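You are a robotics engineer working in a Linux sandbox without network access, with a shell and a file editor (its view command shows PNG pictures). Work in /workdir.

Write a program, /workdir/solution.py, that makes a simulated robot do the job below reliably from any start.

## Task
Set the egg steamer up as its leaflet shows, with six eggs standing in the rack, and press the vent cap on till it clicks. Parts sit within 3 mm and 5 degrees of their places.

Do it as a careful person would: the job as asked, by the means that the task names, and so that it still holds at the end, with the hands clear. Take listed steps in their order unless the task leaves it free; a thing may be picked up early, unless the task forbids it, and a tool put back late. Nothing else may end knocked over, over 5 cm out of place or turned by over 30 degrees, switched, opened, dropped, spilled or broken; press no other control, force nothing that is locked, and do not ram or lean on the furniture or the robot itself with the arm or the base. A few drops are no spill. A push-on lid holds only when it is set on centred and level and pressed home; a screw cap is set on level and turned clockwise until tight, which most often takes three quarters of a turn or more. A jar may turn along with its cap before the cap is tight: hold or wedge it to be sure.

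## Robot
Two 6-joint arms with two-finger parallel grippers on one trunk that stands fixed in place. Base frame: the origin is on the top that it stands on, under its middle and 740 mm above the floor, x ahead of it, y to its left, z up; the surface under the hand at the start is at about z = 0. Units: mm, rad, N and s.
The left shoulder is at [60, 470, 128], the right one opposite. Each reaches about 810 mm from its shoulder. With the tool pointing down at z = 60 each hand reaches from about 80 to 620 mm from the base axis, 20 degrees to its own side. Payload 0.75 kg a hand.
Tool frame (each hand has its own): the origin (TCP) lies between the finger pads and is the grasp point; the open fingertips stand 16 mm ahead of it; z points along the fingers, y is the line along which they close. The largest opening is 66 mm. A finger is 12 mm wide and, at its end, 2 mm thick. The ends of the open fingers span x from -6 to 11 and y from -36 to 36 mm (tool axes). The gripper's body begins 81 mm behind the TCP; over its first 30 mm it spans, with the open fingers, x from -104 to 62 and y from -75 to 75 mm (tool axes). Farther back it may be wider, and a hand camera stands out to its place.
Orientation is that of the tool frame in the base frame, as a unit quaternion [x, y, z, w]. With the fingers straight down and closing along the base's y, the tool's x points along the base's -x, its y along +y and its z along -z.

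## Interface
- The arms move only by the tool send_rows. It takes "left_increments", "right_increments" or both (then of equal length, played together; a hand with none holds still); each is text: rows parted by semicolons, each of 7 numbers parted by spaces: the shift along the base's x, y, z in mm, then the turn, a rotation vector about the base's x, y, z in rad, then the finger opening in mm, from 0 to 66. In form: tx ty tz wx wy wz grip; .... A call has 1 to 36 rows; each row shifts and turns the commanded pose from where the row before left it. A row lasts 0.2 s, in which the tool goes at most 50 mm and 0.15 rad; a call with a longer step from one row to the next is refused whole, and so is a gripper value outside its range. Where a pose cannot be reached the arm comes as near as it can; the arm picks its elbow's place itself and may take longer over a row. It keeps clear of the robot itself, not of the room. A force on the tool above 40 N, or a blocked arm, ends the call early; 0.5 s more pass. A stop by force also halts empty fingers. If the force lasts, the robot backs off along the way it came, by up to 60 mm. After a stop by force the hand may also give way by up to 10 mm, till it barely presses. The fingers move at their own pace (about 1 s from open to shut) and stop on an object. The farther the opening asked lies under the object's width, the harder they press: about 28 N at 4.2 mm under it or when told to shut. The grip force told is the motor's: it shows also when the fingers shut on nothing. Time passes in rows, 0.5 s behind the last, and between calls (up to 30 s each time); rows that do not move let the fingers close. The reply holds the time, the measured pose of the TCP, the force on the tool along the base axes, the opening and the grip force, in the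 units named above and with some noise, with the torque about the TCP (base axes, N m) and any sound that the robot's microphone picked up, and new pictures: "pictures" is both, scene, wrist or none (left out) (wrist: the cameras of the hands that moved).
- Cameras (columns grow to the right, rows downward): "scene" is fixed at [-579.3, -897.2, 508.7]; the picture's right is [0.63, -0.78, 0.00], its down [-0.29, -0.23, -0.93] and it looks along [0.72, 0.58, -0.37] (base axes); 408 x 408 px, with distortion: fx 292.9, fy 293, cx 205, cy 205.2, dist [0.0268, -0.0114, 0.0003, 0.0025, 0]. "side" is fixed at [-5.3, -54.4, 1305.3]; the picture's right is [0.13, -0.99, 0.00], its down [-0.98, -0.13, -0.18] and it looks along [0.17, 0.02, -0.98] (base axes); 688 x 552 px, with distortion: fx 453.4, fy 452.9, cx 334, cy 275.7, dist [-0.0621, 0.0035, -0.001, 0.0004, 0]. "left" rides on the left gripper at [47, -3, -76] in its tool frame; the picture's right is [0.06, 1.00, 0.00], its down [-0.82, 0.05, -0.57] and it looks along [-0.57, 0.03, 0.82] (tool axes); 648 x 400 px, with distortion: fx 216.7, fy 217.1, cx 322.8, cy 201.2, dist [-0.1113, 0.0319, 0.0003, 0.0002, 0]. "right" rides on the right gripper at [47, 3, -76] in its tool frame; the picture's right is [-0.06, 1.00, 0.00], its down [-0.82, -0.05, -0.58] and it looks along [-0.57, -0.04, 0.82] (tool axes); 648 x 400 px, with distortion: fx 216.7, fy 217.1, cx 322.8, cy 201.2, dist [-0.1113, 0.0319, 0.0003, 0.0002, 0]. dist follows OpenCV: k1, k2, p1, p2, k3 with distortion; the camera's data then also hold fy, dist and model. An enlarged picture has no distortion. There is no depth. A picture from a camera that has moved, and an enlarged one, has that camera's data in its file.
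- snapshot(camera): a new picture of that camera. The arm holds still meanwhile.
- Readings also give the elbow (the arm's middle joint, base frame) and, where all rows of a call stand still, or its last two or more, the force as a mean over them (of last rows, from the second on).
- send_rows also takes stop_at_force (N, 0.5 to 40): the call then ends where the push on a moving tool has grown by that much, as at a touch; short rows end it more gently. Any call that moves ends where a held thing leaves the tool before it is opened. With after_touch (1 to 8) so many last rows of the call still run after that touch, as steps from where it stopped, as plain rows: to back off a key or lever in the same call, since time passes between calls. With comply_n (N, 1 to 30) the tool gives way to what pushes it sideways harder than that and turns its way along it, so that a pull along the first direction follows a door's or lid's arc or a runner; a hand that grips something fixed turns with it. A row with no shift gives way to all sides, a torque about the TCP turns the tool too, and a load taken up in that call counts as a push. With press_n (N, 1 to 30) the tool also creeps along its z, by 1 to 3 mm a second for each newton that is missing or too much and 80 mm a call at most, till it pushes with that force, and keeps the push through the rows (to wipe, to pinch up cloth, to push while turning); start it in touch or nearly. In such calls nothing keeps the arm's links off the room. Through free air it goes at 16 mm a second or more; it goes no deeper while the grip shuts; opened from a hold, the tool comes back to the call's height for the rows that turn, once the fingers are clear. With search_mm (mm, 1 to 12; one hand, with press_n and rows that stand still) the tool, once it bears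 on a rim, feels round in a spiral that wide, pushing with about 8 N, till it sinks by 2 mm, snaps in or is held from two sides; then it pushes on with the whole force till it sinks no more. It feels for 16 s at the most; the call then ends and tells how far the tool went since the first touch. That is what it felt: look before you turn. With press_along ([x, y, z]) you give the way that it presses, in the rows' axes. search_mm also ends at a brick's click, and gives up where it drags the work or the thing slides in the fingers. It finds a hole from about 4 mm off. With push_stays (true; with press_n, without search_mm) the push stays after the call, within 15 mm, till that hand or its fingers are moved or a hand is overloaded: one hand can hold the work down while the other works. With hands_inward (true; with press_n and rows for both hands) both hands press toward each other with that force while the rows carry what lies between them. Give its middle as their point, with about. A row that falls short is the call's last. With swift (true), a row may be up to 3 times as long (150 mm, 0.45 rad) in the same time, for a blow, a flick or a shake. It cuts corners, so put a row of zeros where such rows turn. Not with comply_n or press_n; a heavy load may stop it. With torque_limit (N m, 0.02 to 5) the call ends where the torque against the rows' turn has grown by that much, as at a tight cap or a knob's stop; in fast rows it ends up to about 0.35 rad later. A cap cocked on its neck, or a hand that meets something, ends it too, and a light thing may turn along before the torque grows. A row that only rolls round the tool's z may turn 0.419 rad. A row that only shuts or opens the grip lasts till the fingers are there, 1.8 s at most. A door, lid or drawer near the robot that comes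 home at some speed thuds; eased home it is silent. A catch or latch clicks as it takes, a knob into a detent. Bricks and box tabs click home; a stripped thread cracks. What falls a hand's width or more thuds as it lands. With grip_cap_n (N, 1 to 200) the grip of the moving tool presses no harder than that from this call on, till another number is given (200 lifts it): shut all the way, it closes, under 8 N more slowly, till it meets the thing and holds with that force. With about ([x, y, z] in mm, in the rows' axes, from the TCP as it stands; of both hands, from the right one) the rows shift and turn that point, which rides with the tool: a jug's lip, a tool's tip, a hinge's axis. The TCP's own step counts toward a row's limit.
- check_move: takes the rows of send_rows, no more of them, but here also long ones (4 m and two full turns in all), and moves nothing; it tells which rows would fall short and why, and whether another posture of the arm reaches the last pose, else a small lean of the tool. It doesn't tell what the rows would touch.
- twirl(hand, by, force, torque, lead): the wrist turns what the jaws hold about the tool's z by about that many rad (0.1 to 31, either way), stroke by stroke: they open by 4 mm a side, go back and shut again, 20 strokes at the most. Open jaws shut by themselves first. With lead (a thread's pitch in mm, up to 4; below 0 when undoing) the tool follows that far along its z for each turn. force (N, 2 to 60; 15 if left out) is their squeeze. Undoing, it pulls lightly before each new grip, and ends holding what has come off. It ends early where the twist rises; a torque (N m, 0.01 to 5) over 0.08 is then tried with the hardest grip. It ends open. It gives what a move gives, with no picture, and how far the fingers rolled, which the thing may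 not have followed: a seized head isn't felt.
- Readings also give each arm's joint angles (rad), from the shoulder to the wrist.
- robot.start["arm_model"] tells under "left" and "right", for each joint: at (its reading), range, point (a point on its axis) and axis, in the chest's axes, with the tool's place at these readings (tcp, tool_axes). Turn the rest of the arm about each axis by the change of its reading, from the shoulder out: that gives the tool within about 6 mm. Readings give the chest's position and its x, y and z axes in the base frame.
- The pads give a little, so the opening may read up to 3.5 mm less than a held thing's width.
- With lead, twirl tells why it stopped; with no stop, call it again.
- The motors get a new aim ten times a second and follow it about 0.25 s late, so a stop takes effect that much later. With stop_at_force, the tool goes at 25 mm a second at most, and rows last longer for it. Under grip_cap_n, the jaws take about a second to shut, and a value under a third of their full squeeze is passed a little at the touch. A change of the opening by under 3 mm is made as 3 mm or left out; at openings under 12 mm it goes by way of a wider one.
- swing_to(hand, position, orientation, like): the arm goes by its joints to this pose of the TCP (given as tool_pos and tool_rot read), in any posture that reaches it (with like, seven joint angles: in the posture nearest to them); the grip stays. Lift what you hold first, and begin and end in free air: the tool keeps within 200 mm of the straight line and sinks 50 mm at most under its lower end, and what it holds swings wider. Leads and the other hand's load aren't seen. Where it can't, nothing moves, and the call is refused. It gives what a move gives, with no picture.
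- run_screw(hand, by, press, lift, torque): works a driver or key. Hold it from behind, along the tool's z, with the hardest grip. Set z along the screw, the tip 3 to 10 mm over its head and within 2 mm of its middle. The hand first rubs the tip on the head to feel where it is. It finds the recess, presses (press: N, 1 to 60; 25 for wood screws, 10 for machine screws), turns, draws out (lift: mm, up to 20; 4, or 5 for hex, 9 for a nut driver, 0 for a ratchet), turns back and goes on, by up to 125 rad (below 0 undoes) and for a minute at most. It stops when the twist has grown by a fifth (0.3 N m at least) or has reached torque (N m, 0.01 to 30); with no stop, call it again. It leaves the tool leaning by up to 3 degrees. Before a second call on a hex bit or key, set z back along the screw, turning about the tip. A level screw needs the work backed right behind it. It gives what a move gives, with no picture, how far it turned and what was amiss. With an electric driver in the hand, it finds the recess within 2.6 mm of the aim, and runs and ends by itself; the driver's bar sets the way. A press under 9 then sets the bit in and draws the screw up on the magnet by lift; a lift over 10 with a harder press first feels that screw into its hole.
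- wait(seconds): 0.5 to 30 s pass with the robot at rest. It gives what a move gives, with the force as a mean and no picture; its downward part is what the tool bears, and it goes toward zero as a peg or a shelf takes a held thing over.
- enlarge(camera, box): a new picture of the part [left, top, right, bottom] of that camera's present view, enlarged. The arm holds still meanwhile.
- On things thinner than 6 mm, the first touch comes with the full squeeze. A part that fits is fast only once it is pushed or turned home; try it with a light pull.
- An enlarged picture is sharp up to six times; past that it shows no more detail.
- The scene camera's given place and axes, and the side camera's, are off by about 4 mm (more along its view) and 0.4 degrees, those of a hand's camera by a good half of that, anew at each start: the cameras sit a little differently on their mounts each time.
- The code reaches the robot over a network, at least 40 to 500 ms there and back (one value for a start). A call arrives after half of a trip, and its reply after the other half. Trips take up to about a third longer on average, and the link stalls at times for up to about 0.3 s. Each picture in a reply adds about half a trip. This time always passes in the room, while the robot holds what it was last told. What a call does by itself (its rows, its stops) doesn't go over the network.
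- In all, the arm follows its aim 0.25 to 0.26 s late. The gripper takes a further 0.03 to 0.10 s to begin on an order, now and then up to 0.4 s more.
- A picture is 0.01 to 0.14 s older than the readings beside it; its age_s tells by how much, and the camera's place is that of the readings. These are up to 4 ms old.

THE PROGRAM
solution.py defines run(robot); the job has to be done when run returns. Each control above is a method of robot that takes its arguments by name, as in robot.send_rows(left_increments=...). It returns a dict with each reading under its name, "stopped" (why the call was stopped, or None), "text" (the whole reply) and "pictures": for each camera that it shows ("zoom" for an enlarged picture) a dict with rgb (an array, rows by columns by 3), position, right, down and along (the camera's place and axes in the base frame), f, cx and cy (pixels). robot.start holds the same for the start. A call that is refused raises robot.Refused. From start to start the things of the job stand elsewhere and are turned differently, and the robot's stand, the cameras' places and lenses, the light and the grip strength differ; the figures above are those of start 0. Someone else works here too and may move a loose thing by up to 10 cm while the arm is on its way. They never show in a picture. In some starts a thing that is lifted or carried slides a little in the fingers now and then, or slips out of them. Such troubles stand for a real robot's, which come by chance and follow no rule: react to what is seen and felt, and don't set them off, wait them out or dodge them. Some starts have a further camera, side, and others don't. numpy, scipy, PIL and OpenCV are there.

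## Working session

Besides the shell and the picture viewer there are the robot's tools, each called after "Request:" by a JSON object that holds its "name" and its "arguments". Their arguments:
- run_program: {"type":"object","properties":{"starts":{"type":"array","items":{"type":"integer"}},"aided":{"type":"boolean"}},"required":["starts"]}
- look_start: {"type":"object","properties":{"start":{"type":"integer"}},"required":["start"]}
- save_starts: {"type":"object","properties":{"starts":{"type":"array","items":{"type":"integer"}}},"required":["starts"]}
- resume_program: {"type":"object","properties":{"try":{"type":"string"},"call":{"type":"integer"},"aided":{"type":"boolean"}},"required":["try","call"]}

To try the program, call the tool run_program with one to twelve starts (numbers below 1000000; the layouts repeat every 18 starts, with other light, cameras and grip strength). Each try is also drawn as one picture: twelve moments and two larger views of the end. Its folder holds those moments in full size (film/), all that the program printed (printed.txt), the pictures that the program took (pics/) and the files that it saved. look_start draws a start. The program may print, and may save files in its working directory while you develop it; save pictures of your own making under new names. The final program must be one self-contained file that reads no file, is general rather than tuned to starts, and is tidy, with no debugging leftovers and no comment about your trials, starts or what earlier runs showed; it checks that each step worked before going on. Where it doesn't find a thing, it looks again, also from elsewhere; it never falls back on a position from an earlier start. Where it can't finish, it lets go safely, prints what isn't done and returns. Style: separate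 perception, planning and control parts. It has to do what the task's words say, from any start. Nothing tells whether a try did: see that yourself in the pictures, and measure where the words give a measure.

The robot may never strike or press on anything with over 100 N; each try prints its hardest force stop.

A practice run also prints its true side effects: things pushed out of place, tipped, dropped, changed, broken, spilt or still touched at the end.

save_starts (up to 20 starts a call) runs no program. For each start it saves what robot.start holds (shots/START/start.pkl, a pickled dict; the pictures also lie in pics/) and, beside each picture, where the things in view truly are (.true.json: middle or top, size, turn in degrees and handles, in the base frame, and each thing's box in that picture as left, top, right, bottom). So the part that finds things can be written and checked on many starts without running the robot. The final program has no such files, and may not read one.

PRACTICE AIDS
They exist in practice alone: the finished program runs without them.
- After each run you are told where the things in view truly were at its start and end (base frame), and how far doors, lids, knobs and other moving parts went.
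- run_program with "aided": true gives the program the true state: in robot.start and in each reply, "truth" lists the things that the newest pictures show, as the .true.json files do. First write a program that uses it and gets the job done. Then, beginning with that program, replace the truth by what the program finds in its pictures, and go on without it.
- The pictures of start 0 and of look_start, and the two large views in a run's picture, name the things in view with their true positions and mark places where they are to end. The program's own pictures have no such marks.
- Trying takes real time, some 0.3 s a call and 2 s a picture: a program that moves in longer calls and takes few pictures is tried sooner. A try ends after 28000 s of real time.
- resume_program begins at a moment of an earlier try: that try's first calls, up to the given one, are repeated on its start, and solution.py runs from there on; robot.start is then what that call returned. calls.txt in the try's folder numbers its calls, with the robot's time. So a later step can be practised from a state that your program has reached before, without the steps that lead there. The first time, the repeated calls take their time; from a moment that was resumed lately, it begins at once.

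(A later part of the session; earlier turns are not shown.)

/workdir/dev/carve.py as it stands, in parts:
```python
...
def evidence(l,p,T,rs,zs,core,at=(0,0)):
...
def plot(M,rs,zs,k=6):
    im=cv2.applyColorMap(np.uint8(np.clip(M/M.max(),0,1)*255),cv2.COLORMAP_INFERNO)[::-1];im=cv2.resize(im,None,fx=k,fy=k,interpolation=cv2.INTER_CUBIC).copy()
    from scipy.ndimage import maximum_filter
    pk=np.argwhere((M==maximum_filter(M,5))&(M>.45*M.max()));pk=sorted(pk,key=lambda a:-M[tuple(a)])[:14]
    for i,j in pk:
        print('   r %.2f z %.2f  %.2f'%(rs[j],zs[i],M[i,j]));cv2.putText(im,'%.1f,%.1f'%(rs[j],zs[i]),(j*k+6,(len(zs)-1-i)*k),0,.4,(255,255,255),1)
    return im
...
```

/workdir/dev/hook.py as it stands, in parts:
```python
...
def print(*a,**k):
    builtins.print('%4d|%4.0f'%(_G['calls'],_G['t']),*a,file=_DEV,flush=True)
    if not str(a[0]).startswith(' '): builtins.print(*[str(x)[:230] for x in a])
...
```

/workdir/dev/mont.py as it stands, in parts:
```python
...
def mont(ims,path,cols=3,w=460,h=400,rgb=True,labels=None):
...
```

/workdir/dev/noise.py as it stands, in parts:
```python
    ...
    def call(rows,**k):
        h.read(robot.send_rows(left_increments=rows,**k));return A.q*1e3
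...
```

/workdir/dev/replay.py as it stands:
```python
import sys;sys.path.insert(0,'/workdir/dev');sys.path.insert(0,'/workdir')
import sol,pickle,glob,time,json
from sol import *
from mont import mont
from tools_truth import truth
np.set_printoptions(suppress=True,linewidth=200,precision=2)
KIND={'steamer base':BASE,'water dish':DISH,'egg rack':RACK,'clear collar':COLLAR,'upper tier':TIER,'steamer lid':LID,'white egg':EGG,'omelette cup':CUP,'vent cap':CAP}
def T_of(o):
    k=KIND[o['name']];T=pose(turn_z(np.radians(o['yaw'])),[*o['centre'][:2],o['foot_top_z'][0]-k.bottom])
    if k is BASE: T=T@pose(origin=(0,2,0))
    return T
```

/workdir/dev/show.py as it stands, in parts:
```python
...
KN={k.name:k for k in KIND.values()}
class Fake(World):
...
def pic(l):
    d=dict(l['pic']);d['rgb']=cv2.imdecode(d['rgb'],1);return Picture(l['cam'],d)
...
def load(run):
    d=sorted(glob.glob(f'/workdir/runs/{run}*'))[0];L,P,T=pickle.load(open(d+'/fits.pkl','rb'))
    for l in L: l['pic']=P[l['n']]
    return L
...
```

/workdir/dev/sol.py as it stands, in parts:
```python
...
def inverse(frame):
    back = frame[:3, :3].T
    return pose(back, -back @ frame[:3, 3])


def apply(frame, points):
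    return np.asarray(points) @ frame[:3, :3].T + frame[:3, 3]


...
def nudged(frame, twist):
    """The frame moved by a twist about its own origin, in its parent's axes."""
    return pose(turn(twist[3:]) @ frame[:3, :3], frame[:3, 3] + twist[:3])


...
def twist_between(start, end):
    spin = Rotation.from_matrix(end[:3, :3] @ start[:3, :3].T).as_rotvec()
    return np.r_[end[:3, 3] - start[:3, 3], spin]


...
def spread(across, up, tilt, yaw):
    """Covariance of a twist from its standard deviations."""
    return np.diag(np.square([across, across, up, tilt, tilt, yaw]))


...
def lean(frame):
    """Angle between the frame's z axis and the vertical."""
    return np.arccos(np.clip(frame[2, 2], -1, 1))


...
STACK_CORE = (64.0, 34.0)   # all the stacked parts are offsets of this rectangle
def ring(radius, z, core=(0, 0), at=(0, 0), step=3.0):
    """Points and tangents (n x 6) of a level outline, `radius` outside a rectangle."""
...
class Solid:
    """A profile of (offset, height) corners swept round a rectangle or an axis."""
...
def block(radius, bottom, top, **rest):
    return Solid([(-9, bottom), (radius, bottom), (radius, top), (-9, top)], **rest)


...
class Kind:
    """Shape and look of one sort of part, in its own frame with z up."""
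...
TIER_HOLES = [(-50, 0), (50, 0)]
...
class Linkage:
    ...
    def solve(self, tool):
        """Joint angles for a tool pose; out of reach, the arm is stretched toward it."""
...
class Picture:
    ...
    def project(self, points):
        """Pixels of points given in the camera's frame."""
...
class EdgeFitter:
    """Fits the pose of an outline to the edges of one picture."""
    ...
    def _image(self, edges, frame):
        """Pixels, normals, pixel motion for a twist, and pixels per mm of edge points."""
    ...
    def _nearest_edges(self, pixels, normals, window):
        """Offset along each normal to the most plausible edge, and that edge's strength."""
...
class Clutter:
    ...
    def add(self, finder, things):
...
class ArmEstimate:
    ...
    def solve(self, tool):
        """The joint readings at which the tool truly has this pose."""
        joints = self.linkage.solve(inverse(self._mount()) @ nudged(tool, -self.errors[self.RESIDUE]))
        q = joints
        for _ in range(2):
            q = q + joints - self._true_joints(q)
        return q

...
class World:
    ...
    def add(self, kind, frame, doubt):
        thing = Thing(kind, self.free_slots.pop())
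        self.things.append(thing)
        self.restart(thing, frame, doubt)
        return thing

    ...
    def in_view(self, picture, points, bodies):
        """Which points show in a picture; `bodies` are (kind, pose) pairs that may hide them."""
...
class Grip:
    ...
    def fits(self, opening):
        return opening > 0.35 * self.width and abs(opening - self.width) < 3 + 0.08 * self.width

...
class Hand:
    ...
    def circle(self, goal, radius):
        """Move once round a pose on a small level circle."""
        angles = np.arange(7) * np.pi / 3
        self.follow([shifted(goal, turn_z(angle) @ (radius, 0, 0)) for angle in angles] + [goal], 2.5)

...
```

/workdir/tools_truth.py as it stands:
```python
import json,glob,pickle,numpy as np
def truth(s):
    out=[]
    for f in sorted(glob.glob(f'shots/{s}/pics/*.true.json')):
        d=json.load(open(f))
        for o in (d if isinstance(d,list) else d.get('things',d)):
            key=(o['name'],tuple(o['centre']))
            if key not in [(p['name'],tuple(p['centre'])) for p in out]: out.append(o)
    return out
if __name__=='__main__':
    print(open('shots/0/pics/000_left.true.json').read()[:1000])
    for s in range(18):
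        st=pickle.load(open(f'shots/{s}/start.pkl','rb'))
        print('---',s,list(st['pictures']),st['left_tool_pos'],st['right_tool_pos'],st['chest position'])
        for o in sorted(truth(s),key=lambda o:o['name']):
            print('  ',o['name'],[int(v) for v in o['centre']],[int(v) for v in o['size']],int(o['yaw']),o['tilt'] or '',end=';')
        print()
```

```bash
cd /workdir && cat dev/show.py | head -60; python dev/show.py 023_start10 409 413 289 298 -p
```

```text
"""show.py run n1 n2 ... : overlays of logged fits (red = fitted, blue = prior if -p)"""
import sys,os;sys.path.insert(0,'/workdir/dev')
from replay import *
KN={k.name:k for k in KIND.values()}
class Fake(World):
    def __init__(s,l):
        s.l=l;s.things=[]
        class A:
            opening=l['opening']
            def camera(a): return l['camT']
            def tool(a): return l['tool']
        s.arms={l['cam']:A()} if l['tool'] is not None else {}
    def camera_pose(s,p): return s.l['camT']
def pic(l):
    d=dict(l['pic']);d['rgb']=cv2.imdecode(d['rgb'],1);return Picture(l['cam'],d)
def edges(l,p,T):
    return Fake(l).visible_outline(p,KN[l['kind']],T,[(KN[k],B) for k,B in l['bodies']])
def refit(l,p=None):
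    p=p or pic(l);return EdgeFitter(p,l['camT']).fit(lambda at:edges(l,p,at),l['T0'],l['S']+EdgeFitter.FLOOR)
def draw(im,l,p,T,col,k=2):
    e,_=edges(l,p,T)
    for u in p.project(apply(inverse(l['camT'])@T,e[:,:3])): cv2.circle(im,tuple(int(v) for v in np.round(((u+.5)*k-.5)*16)),20,col,-1,cv2.LINE_AA,4)
def load(run):
    d=sorted(glob.glob(f'/workdir/runs/{run}*'))[0];L,P,T=pickle.load(open(d+'/fits.pkl','rb'))
    for l in L: l['pic']=P[l['n']]
    return L
if __name__=='__main__':
    L=load(sys.argv[1]);ims=[];lab=[]
    for n in [int(a) for a in sys.argv[2:] if a[0]!='-']:
        ls=[l for l in L if l['n']==n];p=pic(ls[0]);im=cv2.resize((255*(p.rgb/255)**.85).astype(np.uint8),None,fx=2,fy=2,interpolation=cv2.INTER_CUBIC);t='#%d '%n
        for l,c in zip(ls,[(255,0,0),(0,200,0),(255,0,255),(0,200,200)]*9):
            if '-p' in sys.argv: draw(im,l,p,l['T0'],(0,0,255))
            if '-r' in sys.argv:
                f=refit(l,p);l['T']=f and nudged(l['T0'],f.twist);l['score']=f and f.score
            if l['T'] is not None:
                if '-n' not in sys.argv: draw(im,l,p,l['T'],c)
                t+='%s %.2f '%(l['kind'],l['score'])
        ims.append(im);lab.append(t)
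    c=2 if len(ims)<=6 else 3
    W=int(os.environ.get('W',1400));mont(ims,'/workdir/tmp/m0.png',c,W//c,int(W//c*.62),labels=lab)
```

View /workdir/tmp/m0.png

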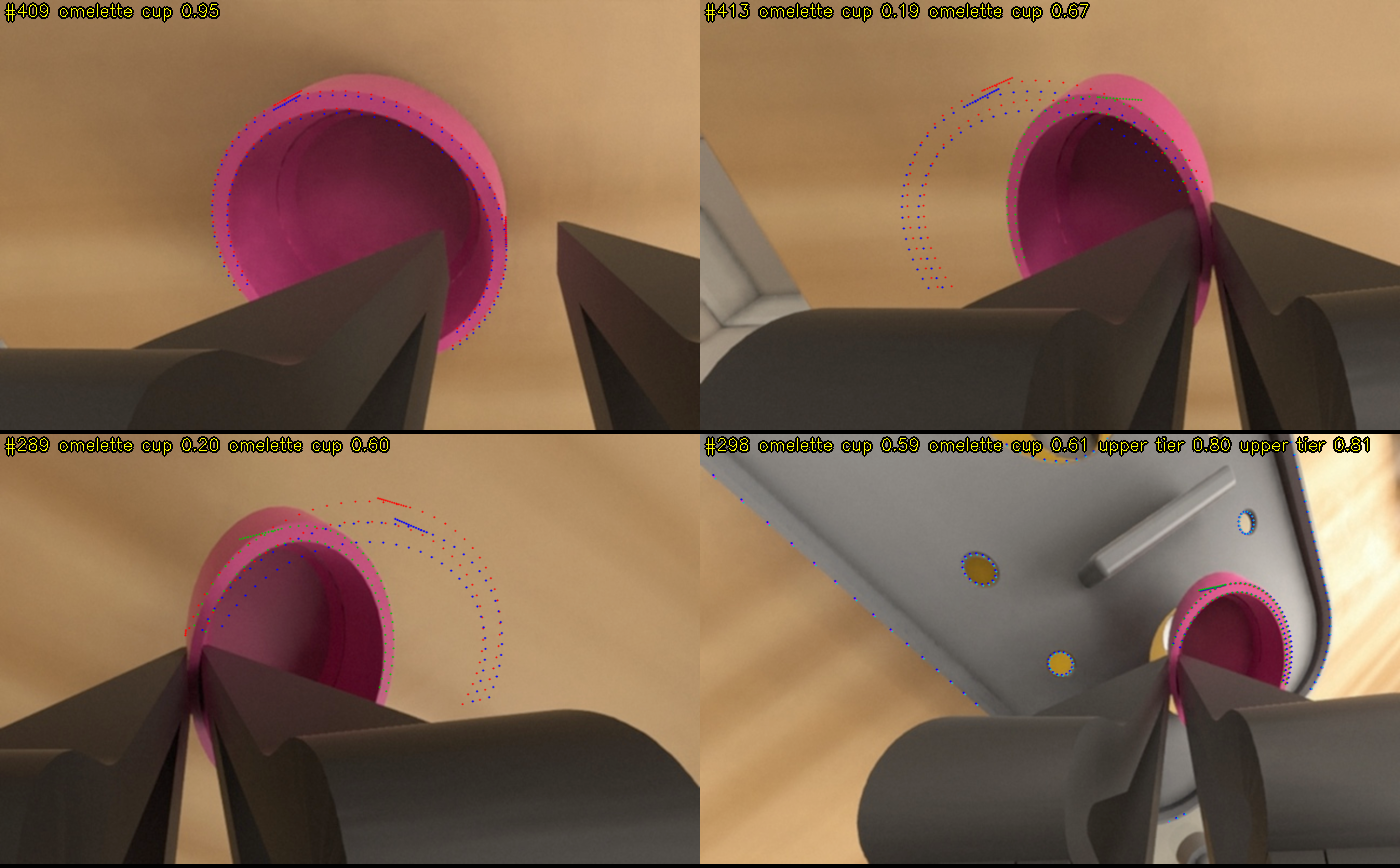

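```bash
cd /workdir && for r in runs/01[4-9]* runs/02[0-2]*; do [ -f $r/dev.txt ] && awk -v r=$r '/PLAN omelette/{c=1} c&&/fingers \(0/{print r, $0; c=0}' $r/dev.txt; done | head -20; cat shots/0/pics/000_side.true.json | python -c "
import json,sys
d=json.load(sys.stdin)
for o in (d if isinstance(d,list) else d.get('things',d)):
    if 'cup' in o['name'] or 'cap' in o['name'] or 'lid' in o['name'] or 'tier' in o['name']: print(o)
"
```

```text
runs/016_start10  376| 604       fingers (0, 3) 51.8 8.5
runs/016_start10  385| 617       fingers (0, 3) 52.8 7.1
runs/016_start10  416| 662       fingers (0, 3) 50.4 8.6
runs/016_start10  448| 706       fingers (0, 3) 51.1 6.2
runs/016_start10  478| 756       fingers (0, 3) 50.4 9.7
runs/016_start10  507| 802       fingers (0, 3) 47.9 0.8
runs/016_start10  649|1030       fingers (0, 3) 50.8 9.5
runs/016_start13  500| 828       fingers (0, 3) 52.0 4.8
runs/016_start13  530| 870       fingers (0, 3) 52.8 6.8
runs/016_start13  557| 911       fingers (0, 3) 49.2 7.3
runs/016_start13  582| 954       fingers (0, 3) 14.0 2.2
runs/016_start13  596| 976       fingers (0, 3) 50.0 10.3
{'name': 'upper tier', 'centre': [443.0, -490.0, 18.0], 'size': [203.0, 143.0, 35.0], 'yaw': -88.0, 'tilt': 0, 'foot_top_z': [0.0, 35.0], 'box': [464, 199, 533, 250]}
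{'name': 'omelette cup', 'centre': [454.0, -711.0, 13.0], 'size': [56.0, 56.0, 26.0], 'yaw': -17.0, 'tilt': 0, 'foot_top_z': [0.0, 26.0], 'box': [563, 219, 583, 239]}
{'name': 'omelette cup', 'centre': [307.0, -627.0, 13.0], 'size': [56.0, 56.0, 26.0], 'yaw': -129.0, 'tilt': 0, 'foot_top_z': [0.0, 26.0], 'box': [532, 264, 542, 284]}
{'name': 'steamer lid', 'centre': [448.0, -221.0, 32.0], 'size': [194.0, 134.0, 63.0], 'yaw': -88.0, 'tilt': 0, 'foot_top_z': [0.0, 63.0], 'box': [377, 186, 445, 235]}
{'name': 'vent cap', 'centre': [113.0, -638.0, 8.0], 'size': [30.0, 30.0, 16.0], 'yaw': 142.0, 'tilt': 0, 'foot_top_z': [0.0, 16.0]}
```

```bash
cd /workdir && dev/lg 016_start10 376 447 | grep -v "base\|collar\|tier" | head -70
```

```text
 376 fingers (0, 3) 51.8 8.5
 377 Trying again, as the cup is no longer held.
 378 PLAN cup [279 -484 0] right cost 2.8 tilt 0.00 
 380 #380 right cup sc 0.94 wk 0.90 seen 1.00 [-0.5 0.4 0.2] [0 0 0]
 380 -> cup | err [0.7 -0.5 0.2] lean 0 tt 0 ye 0.0
 381 fingers (66,) 66.1 0.0
 382 settle 2.5/4.0 calls 1 left 0.2 [-0.3 -0.5 0.9] [0 -0.1 -0.3] F [0.7, -1.4, 4.7]
 383 #383 right cup sc 0.94 wk 0.90 seen 1.00 [-0.5 -0.2 -0.5] [0 0 0]
 383 -> cup | err [0.4 -0.8 0.1] lean 0 tt 0 ye 0.0
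 384 settle 1.0/1.2 calls 1 left 0.7 [-0.3 0.3 0.8] [0 0.1 0] F [0.1, -0.4, 2.9]
 385 fingers (0, 3) 52.8 7.1
 387 #387 right cup held sc 0.56 wk 0.52 seen 0.75 [2.5 -0.3 -3.8] [-1.4 1.9 0]
 387 #387 right cup held wide sc 0.71 wk 0.51 seen 0.78 [6.6 2 -7.1] [5.7 -10.4 0.6]
 387 -> cup | err [4.9 -0.4 -6.7] lean 12 tt 1 ye 0.0
 389 #389 right cup held sc 0.71 wk 0.53 seen 0.78 [0 -0.1 0.1] [0.1 0 0]
 389 #389 right cup held wide sc 0.69 wk 0.50 seen 0.78 [0.1 0 0.2] [0.7 -0.7 0.2]
 389 -> cup | err [-1.1 1.8 -7.9] lean 3 tt 9 ye 0.0
 391 settle 2.0/3.0 calls 2 left 4.4 [-0.4 1.4 -13.1] [-0.8 0.6 0] F [7.0, 16.2, 1.7]
 392 #392 right cup held sc 0.67 wk 0.49 seen 0.78 [0.1 -0.2 0.1] [0 0 0]
 392 #392 right cup held wide sc 0.68 wk 0.48 seen 0.78 [0.2 -0.3 0.2] [-0.5 0.1 -0.1]
 392 -> cup | err [-1.1 1.7 -8.9] lean 2 tt 10 ye 0.0
 396 settle 0.6/2.0 calls 4 left 1.4 [0 -0.8 -1.2] [-0.9 0.3 -0.1] F [6.3, 13.3, 0.8]
 397 #397 right cup held sc 0.67 wk 0.48 seen 0.78 [0 0 0.1] [0 0 0]
 397 #397 right cup held wide sc 0.66 wk 0.45 seen 0.78 [0.1 -0.1 0.2] [-0.1 -0.4 0.1]
 397 -> cup | err [-0.9 1.6 -8.8] lean 2 tt 10 ye 0.0
 400 settle 0.5/2.0 calls 3 left 1.4 [0.4 0.6 0.2] [-0.4 0.1 0] F [7.2, 15.0, 1.2]
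 403 settle 0.6/1.0 calls 3 left 0.9 [0 -0.6 -0.9] [-0.9 0.3 0] F [6.5, 15.5, 1.0]
 404 fingers (64,) 64.4 0.0
 407 #407 right cup sc 0.54 wk 0.42 seen 0.93 [1.4 0 0] [0.9 -1.9 0]
 407 #407 right cup wide sc 0.76 wk 0.67 seen 0.92 [4.5 -1.7 3.5] [-2.5 -10 0.1]
 407 -> cup | err [0.2 0.1 -0.3] lean 9 tt 13 ye 0.0
 407 OFF cup [-4.5 1.4 3.6] lean 10.3 yaw 0.0
 407 Trying again, as the cup is not in its place.
 408 PLAN cup [298 0 104] right cost 4.6 tilt 0.01 
 410 #410 right cup sc 0.73 wk 0.64 seen 1.00 [0.4 -0.1 -1.5] [-0.4 -1.1 0]
 410 #410 right cup wide sc 0.89 wk 0.84 seen 1.00 [1.2 -0.5 -0.7] [-1 -3 0]
 410 -> cup | err [0.6 -0.1 -1.1] lean 12 tt 13 ye 0.0
 411 fingers (66,) 64.4 0.0
 412 settle 2.5/4.0 calls 1 left 0.2 [-0.1 0.2 0.7] [-0.4 0.4 0.4] F [8.0, 17.9, 3.2]
 413 #413 right cup sc 0.91 wk 0.85 seen 1.00 [0.5 -0.2 0.3] [-0.3 -0.6 -0.1]
 413 -> cup | err [0.9 -0.2 -0.8] lean 13 tt 13 ye 0.0
 415 settle 1.0/1.2 calls 2 left 0.7 [0.3 -0.3 0.9] [-0.4 0.1 0.4] F [-1.5, -6.3, 0.2]
 416 fingers (0, 3) 50.4 8.6
 418 #418 right cup held sc 0.56 wk 0.46 seen 0.76 [-0.8 1.1 -2.5] [-0.3 1.3 -0.1]
 418 #418 right cup held wide sc 0.89 wk 0.85 seen 0.79 [-7.9 1.1 -11.9] [2.5 9.7 0]
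 418 -> cup | err [-4.2 1.8 -11.1] lean 3 tt 14 ye 0.0
 420 #420 right cup held sc 0.85 wk 0.81 seen 0.79 [-0.1 0 -0.2] [0 0.1 0]
 420 #420 right cup held wide sc 0.85 wk 0.80 seen 0.79 [-0.2 0.1 -0.3] [0.2 0.4 0]
 420 -> cup | err [-5.3 0.9 -11.5] lean 1 tt 10 ye 0.0
 422 settle 2.0/3.0 calls 2 left 0.5 [0.3 0 1.6] [0.1 0 -0.1] F [1.0, 2.1, 2.9]
 423 #423 right cup held sc 0.85 wk 0.79 seen 0.79 [-0.1 0 0] [0.1 0.2 0]
 423 #423 right cup held wide sc 0.84 wk 0.79 seen 0.79 [-0.4 0.1 -0.3] [0.2 0.9 -0.1]
 423 -> cup | err [-4.9 1.1 -10.1] lean 2 tt 10 ye 0.0
 427 settle 0.6/2.0 calls 4 left 1.3 [-0.7 -0.3 -1.7] [-1.1 0.5 -0.1] F [5.9, 10.9, -0.9]
 428 #428 right cup held sc 0.79 wk 0.73 seen 0.79 [0.1 0 -0.1] [0.1 -0.1 0]
 428 #428 right cup held wide sc 0.79 wk 0.73 seen 0.79 [0.2 0.1 -0.1] [0.5 -0.2 0.1]
 428 -> cup | err [-4.7 0.9 -11.3] lean 2 tt 9 ye 0.0
 431 settle 0.5/2.0 calls 3 left 1.4 [-0.7 0 -0.1] [-0.6 0.5 0] F [4.8, 10.6, -0.8]
 434 settle 0.6/1.0 calls 3 left 1.7 [0.8 -0.2 1.7] [-0.8 0.3 0] F [7.1, 16.2, 2.3]
 435 fingers (64,) 64.4 0.0
 438 #438 right cup sc 0.54 wk 0.40 seen 0.93 [1.7 -0.3 1.1] [-0.5 1 0]
 438 #438 right cup wide sc 0.64 wk 0.57 seen 0.93 [5 -0.5 -1.1] [0 -8.5 0.1]
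 438 -> cup | err [-2.1 0.4 -5.8] lean 7 tt 25 ye 0.0
 438 OFF cup [-5.1 0.1 -1] lean 8.4 yaw 0.0
 438 Trying again, as the cup is not in its place.
 439 PLAN cup [299 1 99] right cost 5.3 tilt 0.12 
 441 #441 right cup sc 0.65 wk 0.57 seen 1.00 [0 -0.3 0.3] [0 0.1 0]
 441 #441 right cup wide sc 0.81 wk 0.73 seen 1.00 [0.1 -0.5 5.8] [-0.3 -1.8 -0.2]
 441 -> cup | err [-2.5 0 -0.5] lean 9 tt 25 ye 0.0
 442 fingers (66,) 64.4 0.0
```

```bash
cd /workdir && python dev/show.py 016_start10 383 387 418 441 -p
```

```text
(no output)
```

View /workdir/tmp/m0.png

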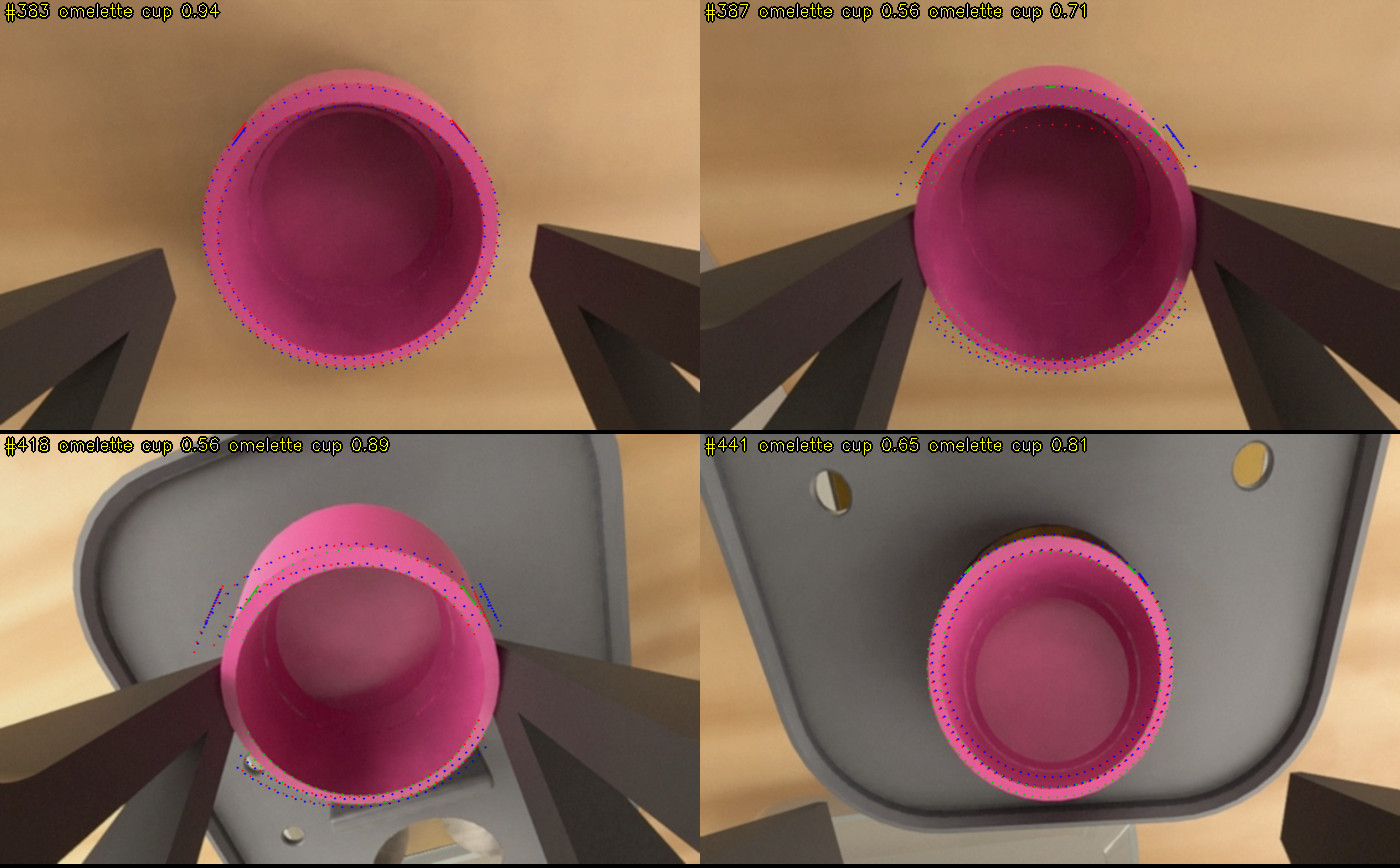

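```bash
cd /workdir && cat dev/carve.py && cat dev/replay.py | head -40 && cat dev/mont.py
```

```text
"""carve.py kind runs... : edge evidence over (offset, z) for rings round a part's core, at logged poses"""
import sys;sys.path.insert(0,'/workdir/dev')
from show import *
def evidence(l,p,T,rs,zs,core,at=(0,0)):
    g,noise=edge_field(p.rgb,.8);F=direction_field(g,noise*1.5)
    C=inverse(l['camT'])@T;fk=Fake(l)
    e0=ring(max(np.mean(rs),1),0,core,at,step=3 if core[0] else max(np.mean(rs),1)/12);n=np.c_[e0[:,4],-e0[:,3]];b=e0[:,:2]-n*max(np.mean(rs),1)
    num=np.zeros((len(zs),len(rs)));den=num.copy()
    for i,z in enumerate(zs):
        P=np.dstack([b[None]+rs[:,None,None]*n[None],np.full((len(rs),len(b),1),z)])
        c=apply(C,P);u=p.project(c);t=unit(p.project(apply(C,P+.01*e0[:,3:]))-u)
        ok=p.shows(c)
        if fk.arms: ok&=~fk.behind_fingers(l['cam'],apply(T,P[len(rs)//2]))
        # ridge of the gradient across the edge
        nn=np.dstack([-t[...,1],t[...,0]])
        def across(d):
            s=sample(g,u+d*nn);return np.linalg.norm(s[...,:3]*nn[...,:1]+s[...,3:]*nn[...,1:],axis=2)
        h=across(0);r=np.maximum(h-np.maximum(across(-1.5),across(1.5)),0);r=r/(r+.5*noise)
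        w=ok*p.focal[0]/np.maximum(c[...,2],30)
        num[i]=(r*w).sum(1);den[i]=w.sum(1)
    return num,den
def plot(M,rs,zs,k=6):
    im=cv2.applyColorMap(np.uint8(np.clip(M/M.max(),0,1)*255),cv2.COLORMAP_INFERNO)[::-1];im=cv2.resize(im,None,fx=k,fy=k,interpolation=cv2.INTER_CUBIC).copy()
    from scipy.ndimage import maximum_filter
    pk=np.argwhere((M==maximum_filter(M,5))&(M>.45*M.max()));pk=sorted(pk,key=lambda a:-M[tuple(a)])[:14]
    for i,j in pk:
        print('   r %.2f z %.2f  %.2f'%(rs[j],zs[i],M[i,j]));cv2.putText(im,'%.1f,%.1f'%(rs[j],zs[i]),(j*k+6,(len(zs)-1-i)*k),0,.4,(255,255,255),1)
    return im
if __name__=='__main__':
    kind=sys.argv[1];r0,r1,z0,z1=map(float,sys.argv[2].split(','));core=(0,0) if 'o' in sys.argv[3] else STACK_CORE
    at=eval(sys.argv[3][1:]) if len(sys.argv[3])>1 else (0,0)
    rs=np.arange(r0,r1,.25);zs=np.arange(z0,z1,.25);N=D=0
    for run in sys.argv[4:]:
        for l in load(run):
            if l['kind']==kind and l['T'] is not None and l['score']>.45 and l['cam']!='side':
                n,d=evidence(l,pic(l),l['T'],rs,zs,core,at);N=N+n;D=D+d
    cv2.imwrite('/workdir/tmp/c_%s_%s.png'%(kind.split()[-1],sys.argv[3][0]),plot(N/np.maximum(D,1e-9),rs,zs,4))
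import sys;sys.path.insert(0,'/workdir/dev');sys.path.insert(0,'/workdir')
import sol,pickle,glob,time,json
from sol import *
from mont import mont
from tools_truth import truth
np.set_printoptions(suppress=True,linewidth=200,precision=2)
KIND={'steamer base':BASE,'water dish':DISH,'egg rack':RACK,'clear collar':COLLAR,'upper tier':TIER,'steamer lid':LID,'white egg':EGG,'omelette cup':CUP,'vent cap':CAP}
def T_of(o):
    k=KIND[o['name']];T=pose(turn_z(np.radians(o['yaw'])),[*o['centre'][:2],o['foot_top_z'][0]-k.bottom])
    if k is BASE: T=T@pose(origin=(0,2,0))
    return T
import cv2,numpy as np
def mont(ims,path,cols=3,w=460,h=400,rgb=True,labels=None):
    out=[]
    for i,im in enumerate(ims):
        s=min(w/im.shape[1],h/im.shape[0]); x=cv2.resize(im,None,fx=s,fy=s,interpolation=cv2.INTER_AREA if s<1 else cv2.INTER_CUBIC)
        if x.ndim==2: x=np.dstack([x]*3)
        c=np.zeros((h,w,3),np.uint8); c[:x.shape[0],:x.shape[1]]=x[:h,:w,::-1] if rgb else x[:h,:w]
        if labels: cv2.putText(c,str(labels[i]),(4,16),0,.55,(0,0,0),3);cv2.putText(c,str(labels[i]),(4,16),0,.55,(0,255,255),1)
        out.append(c)
    while len(out)%cols: out.append(np.zeros((h,w,3),np.uint8))
    cv2.imwrite(path,np.vstack([np.hstack(out[i:i+cols]) for i in range(0,len(out),cols)]))
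```

```bash
cd /workdir && cat > dev/bundle.py <<'EOF'
"""bundle adjustment of ring edges of one kind over logged wrist pictures"""
import sys;sys.path.insert(0,'/workdir/dev')
from show import *
import carve
def gather(kind,runs,held=None,least=.6,most=120,flt=None):
    out=[]
    for run in runs:
        seen=set()
        for l in sorted(load(run),key=lambda l:-(l['score'] or 0)):
            if l['kind']==kind and l['T'] is not None and l['score']>least and l['cam'] in('left','right') and l['known'] and (held is None or l['held']==held) and l['seen']>.3:
                key=(l['n'],*np.round(l['T'][:2,3]/30))
                if key in seen or (flt and not flt(l)): continue
                seen.add(key);l['run']=run;out.append(l)
    rng=np.random.default_rng(0);out=[out[i] for i in rng.permutation(len(out))[:most]]
    for l in out: l['p']=pic(l);l['p'].edges;l['B']=l['T'].copy()
    return out
def build(r):
    step=r.get('step',3 if r.get('core') else max(.8,min(3,r['r']/12)));E=[];S=[]
    for at in r.get('at',[(0,0)]):
        e=ring(r['r'],r['z'],r.get('core',(0,0)),np.array(at)+np.sign(at)*np.array([r.get('dx',0),r.get('dy',0)]),step);E.append(e);S.append(np.tile(np.sign(at),(len(e),1)))
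    return np.vstack(E),np.vstack(S)
def adjust(L,kind,rings,its=6,prior=spread(1.5,1.2,.008,.02),quiet=False):
    names=[(i,k) for i,r in enumerate(rings) for k in r.get('free',())];n=len(names)
    for it in range(its):
        H=np.eye(n)/4**2;g=np.zeros(n);stat=np.zeros((len(rings),4));back=[]
        built=[build(r) for r in rings];E=np.vstack([b[0] for b in built]);SG=np.vstack([b[1] for b in built]);idx=np.concatenate([[i]*len(b[0]) for i,b in enumerate(built)])
        for l in L:
            p,T=l['p'],l['B'];fk=Fake(l);ok=fk.in_view(p,apply(T,E[:,:3]),[(kind,T)]+[(KN[k],B) for k,B in l['bodies']])
            if ok.sum()<20: back.append(None);continue
            e,ii=E[ok],idx[ok];F=EdgeFitter(p,l['camT']);px,nr,mo,sc=F._image(e,T)
            J=np.einsum('ni,nij->nj',nr,mo);win=(3 if it<2 else 2)*np.maximum(1,.4*sc);off,st=F._nearest_edges(px,nr,win)
            Jl=J[:,:3]@T[:3,:3];G=np.zeros((len(e),n))
            for c,(i,k) in enumerate(names):
                G[:,c]=(ii==i)*dict(r=Jl[:,0]*e[:,4]-Jl[:,1]*e[:,3],z=Jl[:,2],dx=Jl[:,0]*SG[ok,0],dy=Jl[:,1]*SG[ok,1])[k]
            w=st/(1+(off/(.3*win))**2)/((.3**2+(.25*sc)**2)*max(1,len(e)/20))*np.array([r.get('w',1) for r in rings])[ii]
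            P=np.linalg.inv(prior*(25 if l['held'] else 1));A=(J.T*w)@J+P;b=(J.T*w)@off+P@twist_between(T,l['T']);C=(J.T*w)@G;Ai=np.linalg.inv(A)
            H+=(G.T*w)@G-C.T@Ai@C;g+=(G.T*w)@off-C.T@Ai@b;back.append((Ai,b,C))
            m=st*np.exp(-(off/(.55*win))**2)
            for i in range(len(rings)): s=ii==i;stat[i]+=(s.sum(),m[s].sum(),(st*(off/sc)**2)[s].sum(),st[s].sum())
        d=np.linalg.solve(H,g)*(it>0) if n else np.zeros(0)
        for (i,k),v in zip(names,d): rings[i][k]=rings[i].get(k,0)+v
        for l,x in zip(L,back):
            if x: l['B']=nudged(l['B'],x[0]@(x[1]-x[2]@d))
    sd=dict(zip(names,np.sqrt(np.diag(np.linalg.inv(H))))) if n else {}
    if not quiet:
        for i,r in enumerate(rings): print('%-10s'%r.get('name',''),' '.join('%s %.2f%s'%(k,r[k],'(%.2f)'%sd[i,k] if (i,k) in sd else '') for k in('r','z','dx','dy') if k in r),'| n %d match %.2f rms %.2f'%(stat[i,0]/len(L),stat[i,1]/max(stat[i,0],1),np.sqrt(stat[i,2]/max(stat[i,3],1e-9))))
        D=np.array([twist_between(l['T'],l['B']) for l in L]);print(len(L),'pics; pose shift mean',D[:,:3].mean(0),'sd',D[:,:3].std(0),np.degrees(D[:,3:].std(0)))
def evid(L,box,core=(0,0),at=(0,0),name='c'):
    rs=np.arange(box[0],box[1],.25);zs=np.arange(box[2],box[3],.25);N=D=0
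    for l in L:
        a,b=carve.evidence(l,l['p'],l['B'],rs,zs,core,at);N=N+a;D=D+b
    cv2.imwrite('/workdir/tmp/%s.png'%name,carve.plot(N/np.maximum(D,1e-9),rs,zs,4))
def overlay(L,kind,rings,path='/workdir/tmp/m0.png',W=1400):
    ims=[];E=np.vstack([build(r)[0] for r in rings])
    for l in L:
        p,T=l['p'],l['B'];im=cv2.resize((255*(p.rgb/255)**.85).astype(np.uint8),None,fx=2,fy=2,interpolation=cv2.INTER_CUBIC)
        ok=Fake(l).in_view(p,apply(T,E[:,:3]),[(kind,T)]+[(KN[k],B) for k,B in l['bodies']])
        for u in p.project(apply(inverse(l['camT'])@T,E[ok,:3])): cv2.circle(im,tuple(int(v) for v in np.round(((u+.5)*2-.5)*16)),20,(0,255,0),-1,cv2.LINE_AA,4)
        ims.append(im)
    mont(ims,path,2,W//2,int(W//2*.62),labels=['%s #%d'%(l['run'],l['n']) for l in L])
RUNS=['016_start10','016_start13','023_start10','023_start3']
EOF
ls runs | sed -n '14,40p' | tr '\n' ' '
cat > tmp/b1.py <<'EOF'
import sys;sys.path.insert(0,'/workdir/dev')
from bundle import *
K=Kind("upper tier",[Solid([(-9,0),(29,0),(29,7),(37.5,7),(37.5,15),(35.7,15),(33.6,11),(-9,11)],STACK_CORE,holes=[(x,y,25) for x,y in TIER_HOLES]),block(2.5,8,35,core=(0,22.5))])
L=gather('upper tier',RUNS,most=100)
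small=[(x,y) for x in(-16,16) for y in(-46,46)]
R=[dict(name='rim',r=37.5,z=15,core=STACK_CORE),
   dict(name='hole top',r=25,z=11,at=TIER_HOLES,free=('r','z','dx')),
   dict(name='hole bot',r=25,z=7.5,at=TIER_HOLES,free=('r','z')),
   dict(name='small top',r=3.8,z=11,at=small,free=('r','z','dx','dy')),
   dict(name='small bot',r=3.8,z=7.5,at=small,free=('r','z'))]
adjust(L,K,R,8)
evid(L[:40],(24,44,-2,20),STACK_CORE,name='c1')
evid(L[:40],(18,32,0,18),at=(50,0),name='c2')
overlay(L[:4],K,R)
EOF
time python tmp/b1.py
```

```text
013_start1 013_start10 013_start11 013_start13 013_start2 013_start4 013_start5 013_start6 013_start7 013_start8 013_start9 014_start3 015_start3 016_start0 016_start1 016_start10 016_start13 016_start3 016_start7 017_start1 018_start1 019_start1 020_start1 020_start3 020_start5 021_start1 022_start10 rim        r 37.50 z 15.00 | n 99 match 0.77 rms 0.45
hole top   r 25.39(0.03) z 9.06(0.11) dx 0.30(0.05) | n 68 match 0.62 rms 0.53
hole bot   r 25.01(0.03) z 6.96(0.07) | n 64 match 0.62 rms 0.60
small top  r 3.76(4.00) z 8.75(4.00) dx -0.18(4.00) dy -0.09(4.00) | n 0 match 0.00 rms 0.00
small bot  r 3.80(4.00) z 7.50(4.00) | n 0 match 0.00 rms 0.00
100 pics; pose shift mean [ 0.02 -0.01  0.06] sd [0.17 0.15 0.27] [0.2  0.14 0.16]
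   r 37.50 z 15.00  0.59
   r 34.75 z 8.50  0.30
   r 35.50 z 11.75  0.28
   r 24.75 z 7.00  0.41
   r 25.25 z 9.50  0.41
   r 25.00 z 8.00  0.38
real	2m47.128s
user	2m44.407s
sys	0m0.931s
```

View /workdir/tmp/m0.png

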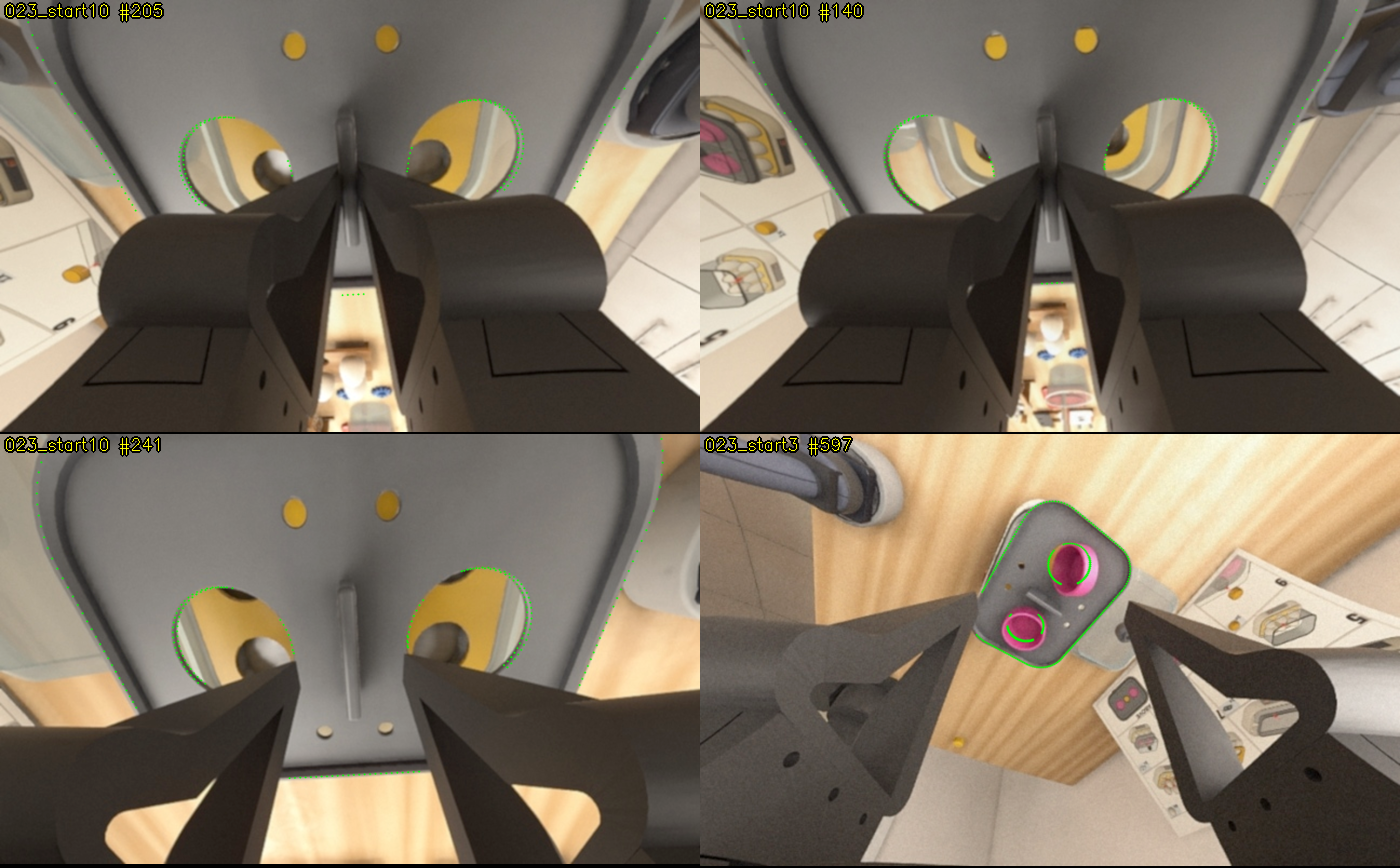

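```bash
cd /workdir && cat > dev/tr.py <<'EOF'
"""tr.py run call... : truth of the job's parts at (the last picture up to) a call"""
import sys,glob,pickle
d=sorted(glob.glob(f'/workdir/runs/{sys.argv[1]}*'))[0];L,P,T=pickle.load(open(d+'/fits.pkl','rb'))
N=('base','dish','rack','collar','tier','lid','egg','cup','cap')
for n in map(int,[a for a in sys.argv[2:] if a.isdigit()]):
    c,t,tr=[x for x in T if x[0]<=n][-1];w=[a for a in sys.argv[2:] if not a.isdigit()] or N
    print('#%d'%c,'; '.join('%s %s z%s y%.0f t%s'%(o['name'].split()[-1],[round(v) for v in o['centre']],o['foot_top_z'],o['yaw'],o['tilt']) for o in tr if o['name'].split()[-1] in w and 'whipper' not in o['name']))
EOF
python dev/tr.py 023_start10 539 562 base dish rack collar tier lid cup cap; grep -rh "mark\|place" runs/023_start10/pics/*.true.json 2>/dev/null | head -3; ls runs/023_start10/pics | head -3; ls start0 start0/pics
```

```text
#539 base [243, 10, 26] z[0.0, 51.0] y176 t0; dish [243, 7, 31] z[21.0, 40.0] y177 t0; rack [243, 8, 60] z[43.0, 77.0] y-4 t0; collar [243, 8, 73] z[43.0, 103.0] y-4 t0; tier [242, 9, 114] z[96.0, 131.0] y-4 t0; cup [293, 6, 113] z[100.0, 126.0] y-67 t0; cup [188, 12, 117] z[91.0, 142.0] y-57 t21; lid [243, 9, 139] z[107.0, 170.0] y-4 t0; cap [202, -430, 8] z[0.0, 16.0] y99 t0
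#562 base [243, 10, 26] z[0.0, 51.0] y176 t0; dish [243, 7, 31] z[21.0, 40.0] y177 t0; rack [243, 8, 60] z[43.0, 77.0] y-4 t0; collar [243, 8, 73] z[43.0, 103.0] y-4 t0; tier [242, 9, 114] z[96.0, 131.0] y-4 t0; cup [293, 6, 113] z[100.0, 126.0] y-67 t0; cup [188, 12, 116] z[91.0, 142.0] y-57 t21; lid [243, 9, 139] z[107.0, 170.0] y-4 t0; cap [243, 9, 169] z[161.0, 177.0] y-86 t0
000_left.json
000_left.png
000_right.json
start0:
pics

start0/pics:
000_left.json
000_left.png
000_right.json
000_right.png
000_scene.json
000_scene.png
000_side.json
000_side.png
```

```bash
cd /workdir && cat > tmp/b1.py <<'EOF'
import sys;sys.path.insert(0,'/workdir/dev')
from bundle import *
small=[(x,y) for x in(-16,16) for y in(-46,46)]
K=Kind("upper tier",[Solid([(-9,7),(27,7),(27,0),(29,0),(29,7),(37.5,7),(37.5,15),(35,15),(35,11),(30,11),(30,9.6),(-9,9.6)],STACK_CORE,holes=[(x,y,25) for x,y in TIER_HOLES]+[(x,y,4) for x,y in small]),block(2.5,8,35,core=(0,22.5))])
L=gather('upper tier',RUNS,most=70,flt=lambda l:not any(k=='omelette cup' and B[2,3]>50 for k,B in l['bodies']))
R=[dict(name='rim',r=37.5,z=15,core=STACK_CORE,free=('r',)),
   dict(name='hole top',r=25.3,z=10,at=TIER_HOLES,free=('r','z')),
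   dict(name='hole bot',r=25,z=7,at=TIER_HOLES,free=('r','z')),
   dict(name='small top',r=4.1,z=10,at=small,free=('r','z')),
   dict(name='small bot',r=4,z=7,at=small,free=('r','z'))]
adjust(L,K,R,8)
evid(L[:30],(26,42,2,19),STACK_CORE,name='c1')
overlay(L[:4],K,R,'/workdir/tmp/m1.png')
EOF
cat > tmp/b2.py <<'EOF'
import sys;sys.path.insert(0,'/workdir/dev')
from bundle import *
L=gather('omelette cup',RUNS,held=False,least=.8,most=60,flt=lambda l:lean(l['T'])<.03)
K=Kind("omelette cup",[Solid([(-9, 0), (22, 0), (24, 6), (28, 6), (28, 26), (25.3, 26), (25,8),(20, 3), (-9, 3)])])
R=[dict(name='rim',r=28,z=26,free=('r',)),dict(name='rim in',r=25.3,z=26,free=('r','z'))]
adjust(L,K,R,4,prior=spread(1,.5,.003,.02))
evid(L[:40],(14,32,-2,29),name='c2')
EOF
(python tmp/b1.py > tmp/b1.txt &) ; python tmp/b2.py; sleep 45; cat tmp/b1.txt
```

```text
rim        r 28.06(0.03) z 26.00 | n 66 match 0.91 rms 0.11
rim in     r 25.20(0.03) z 26.05(0.10) | n 67 match 0.92 rms 0.10
24 pics; pose shift mean [-0.    0.01 -0.01] sd [0.02 0.02 0.08] [0. 0. 0.]
   r 25.25 z 26.00  0.81
   r 28.00 z 26.00  0.69
rim        r 37.65(0.07) z 15.00 | n 97 match 0.77 rms 0.51
hole top   r 25.42(0.03) z 9.46(0.09) | n 109 match 0.63 rms 0.61
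hole bot   r 24.85(0.03) z 7.36(0.10) | n 105 match 0.64 rms 0.56
small top  r 3.78(0.03) z 8.07(0.16) | n 79 match 0.65 rms 0.57
small bot  r 3.75(0.03) z 7.46(0.17) | n 75 match 0.70 rms 0.57
70 pics; pose shift mean [ 0.06  0.03 -0.09] sd [0.13 0.13 0.22] [0.24 0.17 0.14]
   r 37.75 z 15.00  0.56
   r 40.25 z 12.75  0.33
   r 34.50 z 9.00  0.30
   r 33.25 z 14.25  0.29
   r 35.75 z 11.75  0.27
   r 34.75 z 12.75  0.27
   r 33.50 z 12.25  0.27
   r 39.75 z 4.00  0.27
```

```bash
cd /workdir && python - <<'EOF'
import cv2,numpy as np
a=cv2.imread('tmp/c1.png');b=cv2.imread('tmp/c2.png');print(a.shape,b.shape)
import sys;sys.path.insert(0,'dev')
from mont import mont
mont([a,b],'tmp/m2.png',2,500,620,rgb=False)
EOF
python dev/show.py 023_start10 241 205 -n; python - <<'EOF'
import cv2,numpy as np
a=cv2.imread('/workdir/tmp/m2.png');b=cv2.imread('/workdir/tmp/m1.png')
print(a.shape,b.shape)
EOF
```

```text
(272, 256, 3) (496, 288, 3)
(620, 1000, 3) (868, 1400, 3)
```

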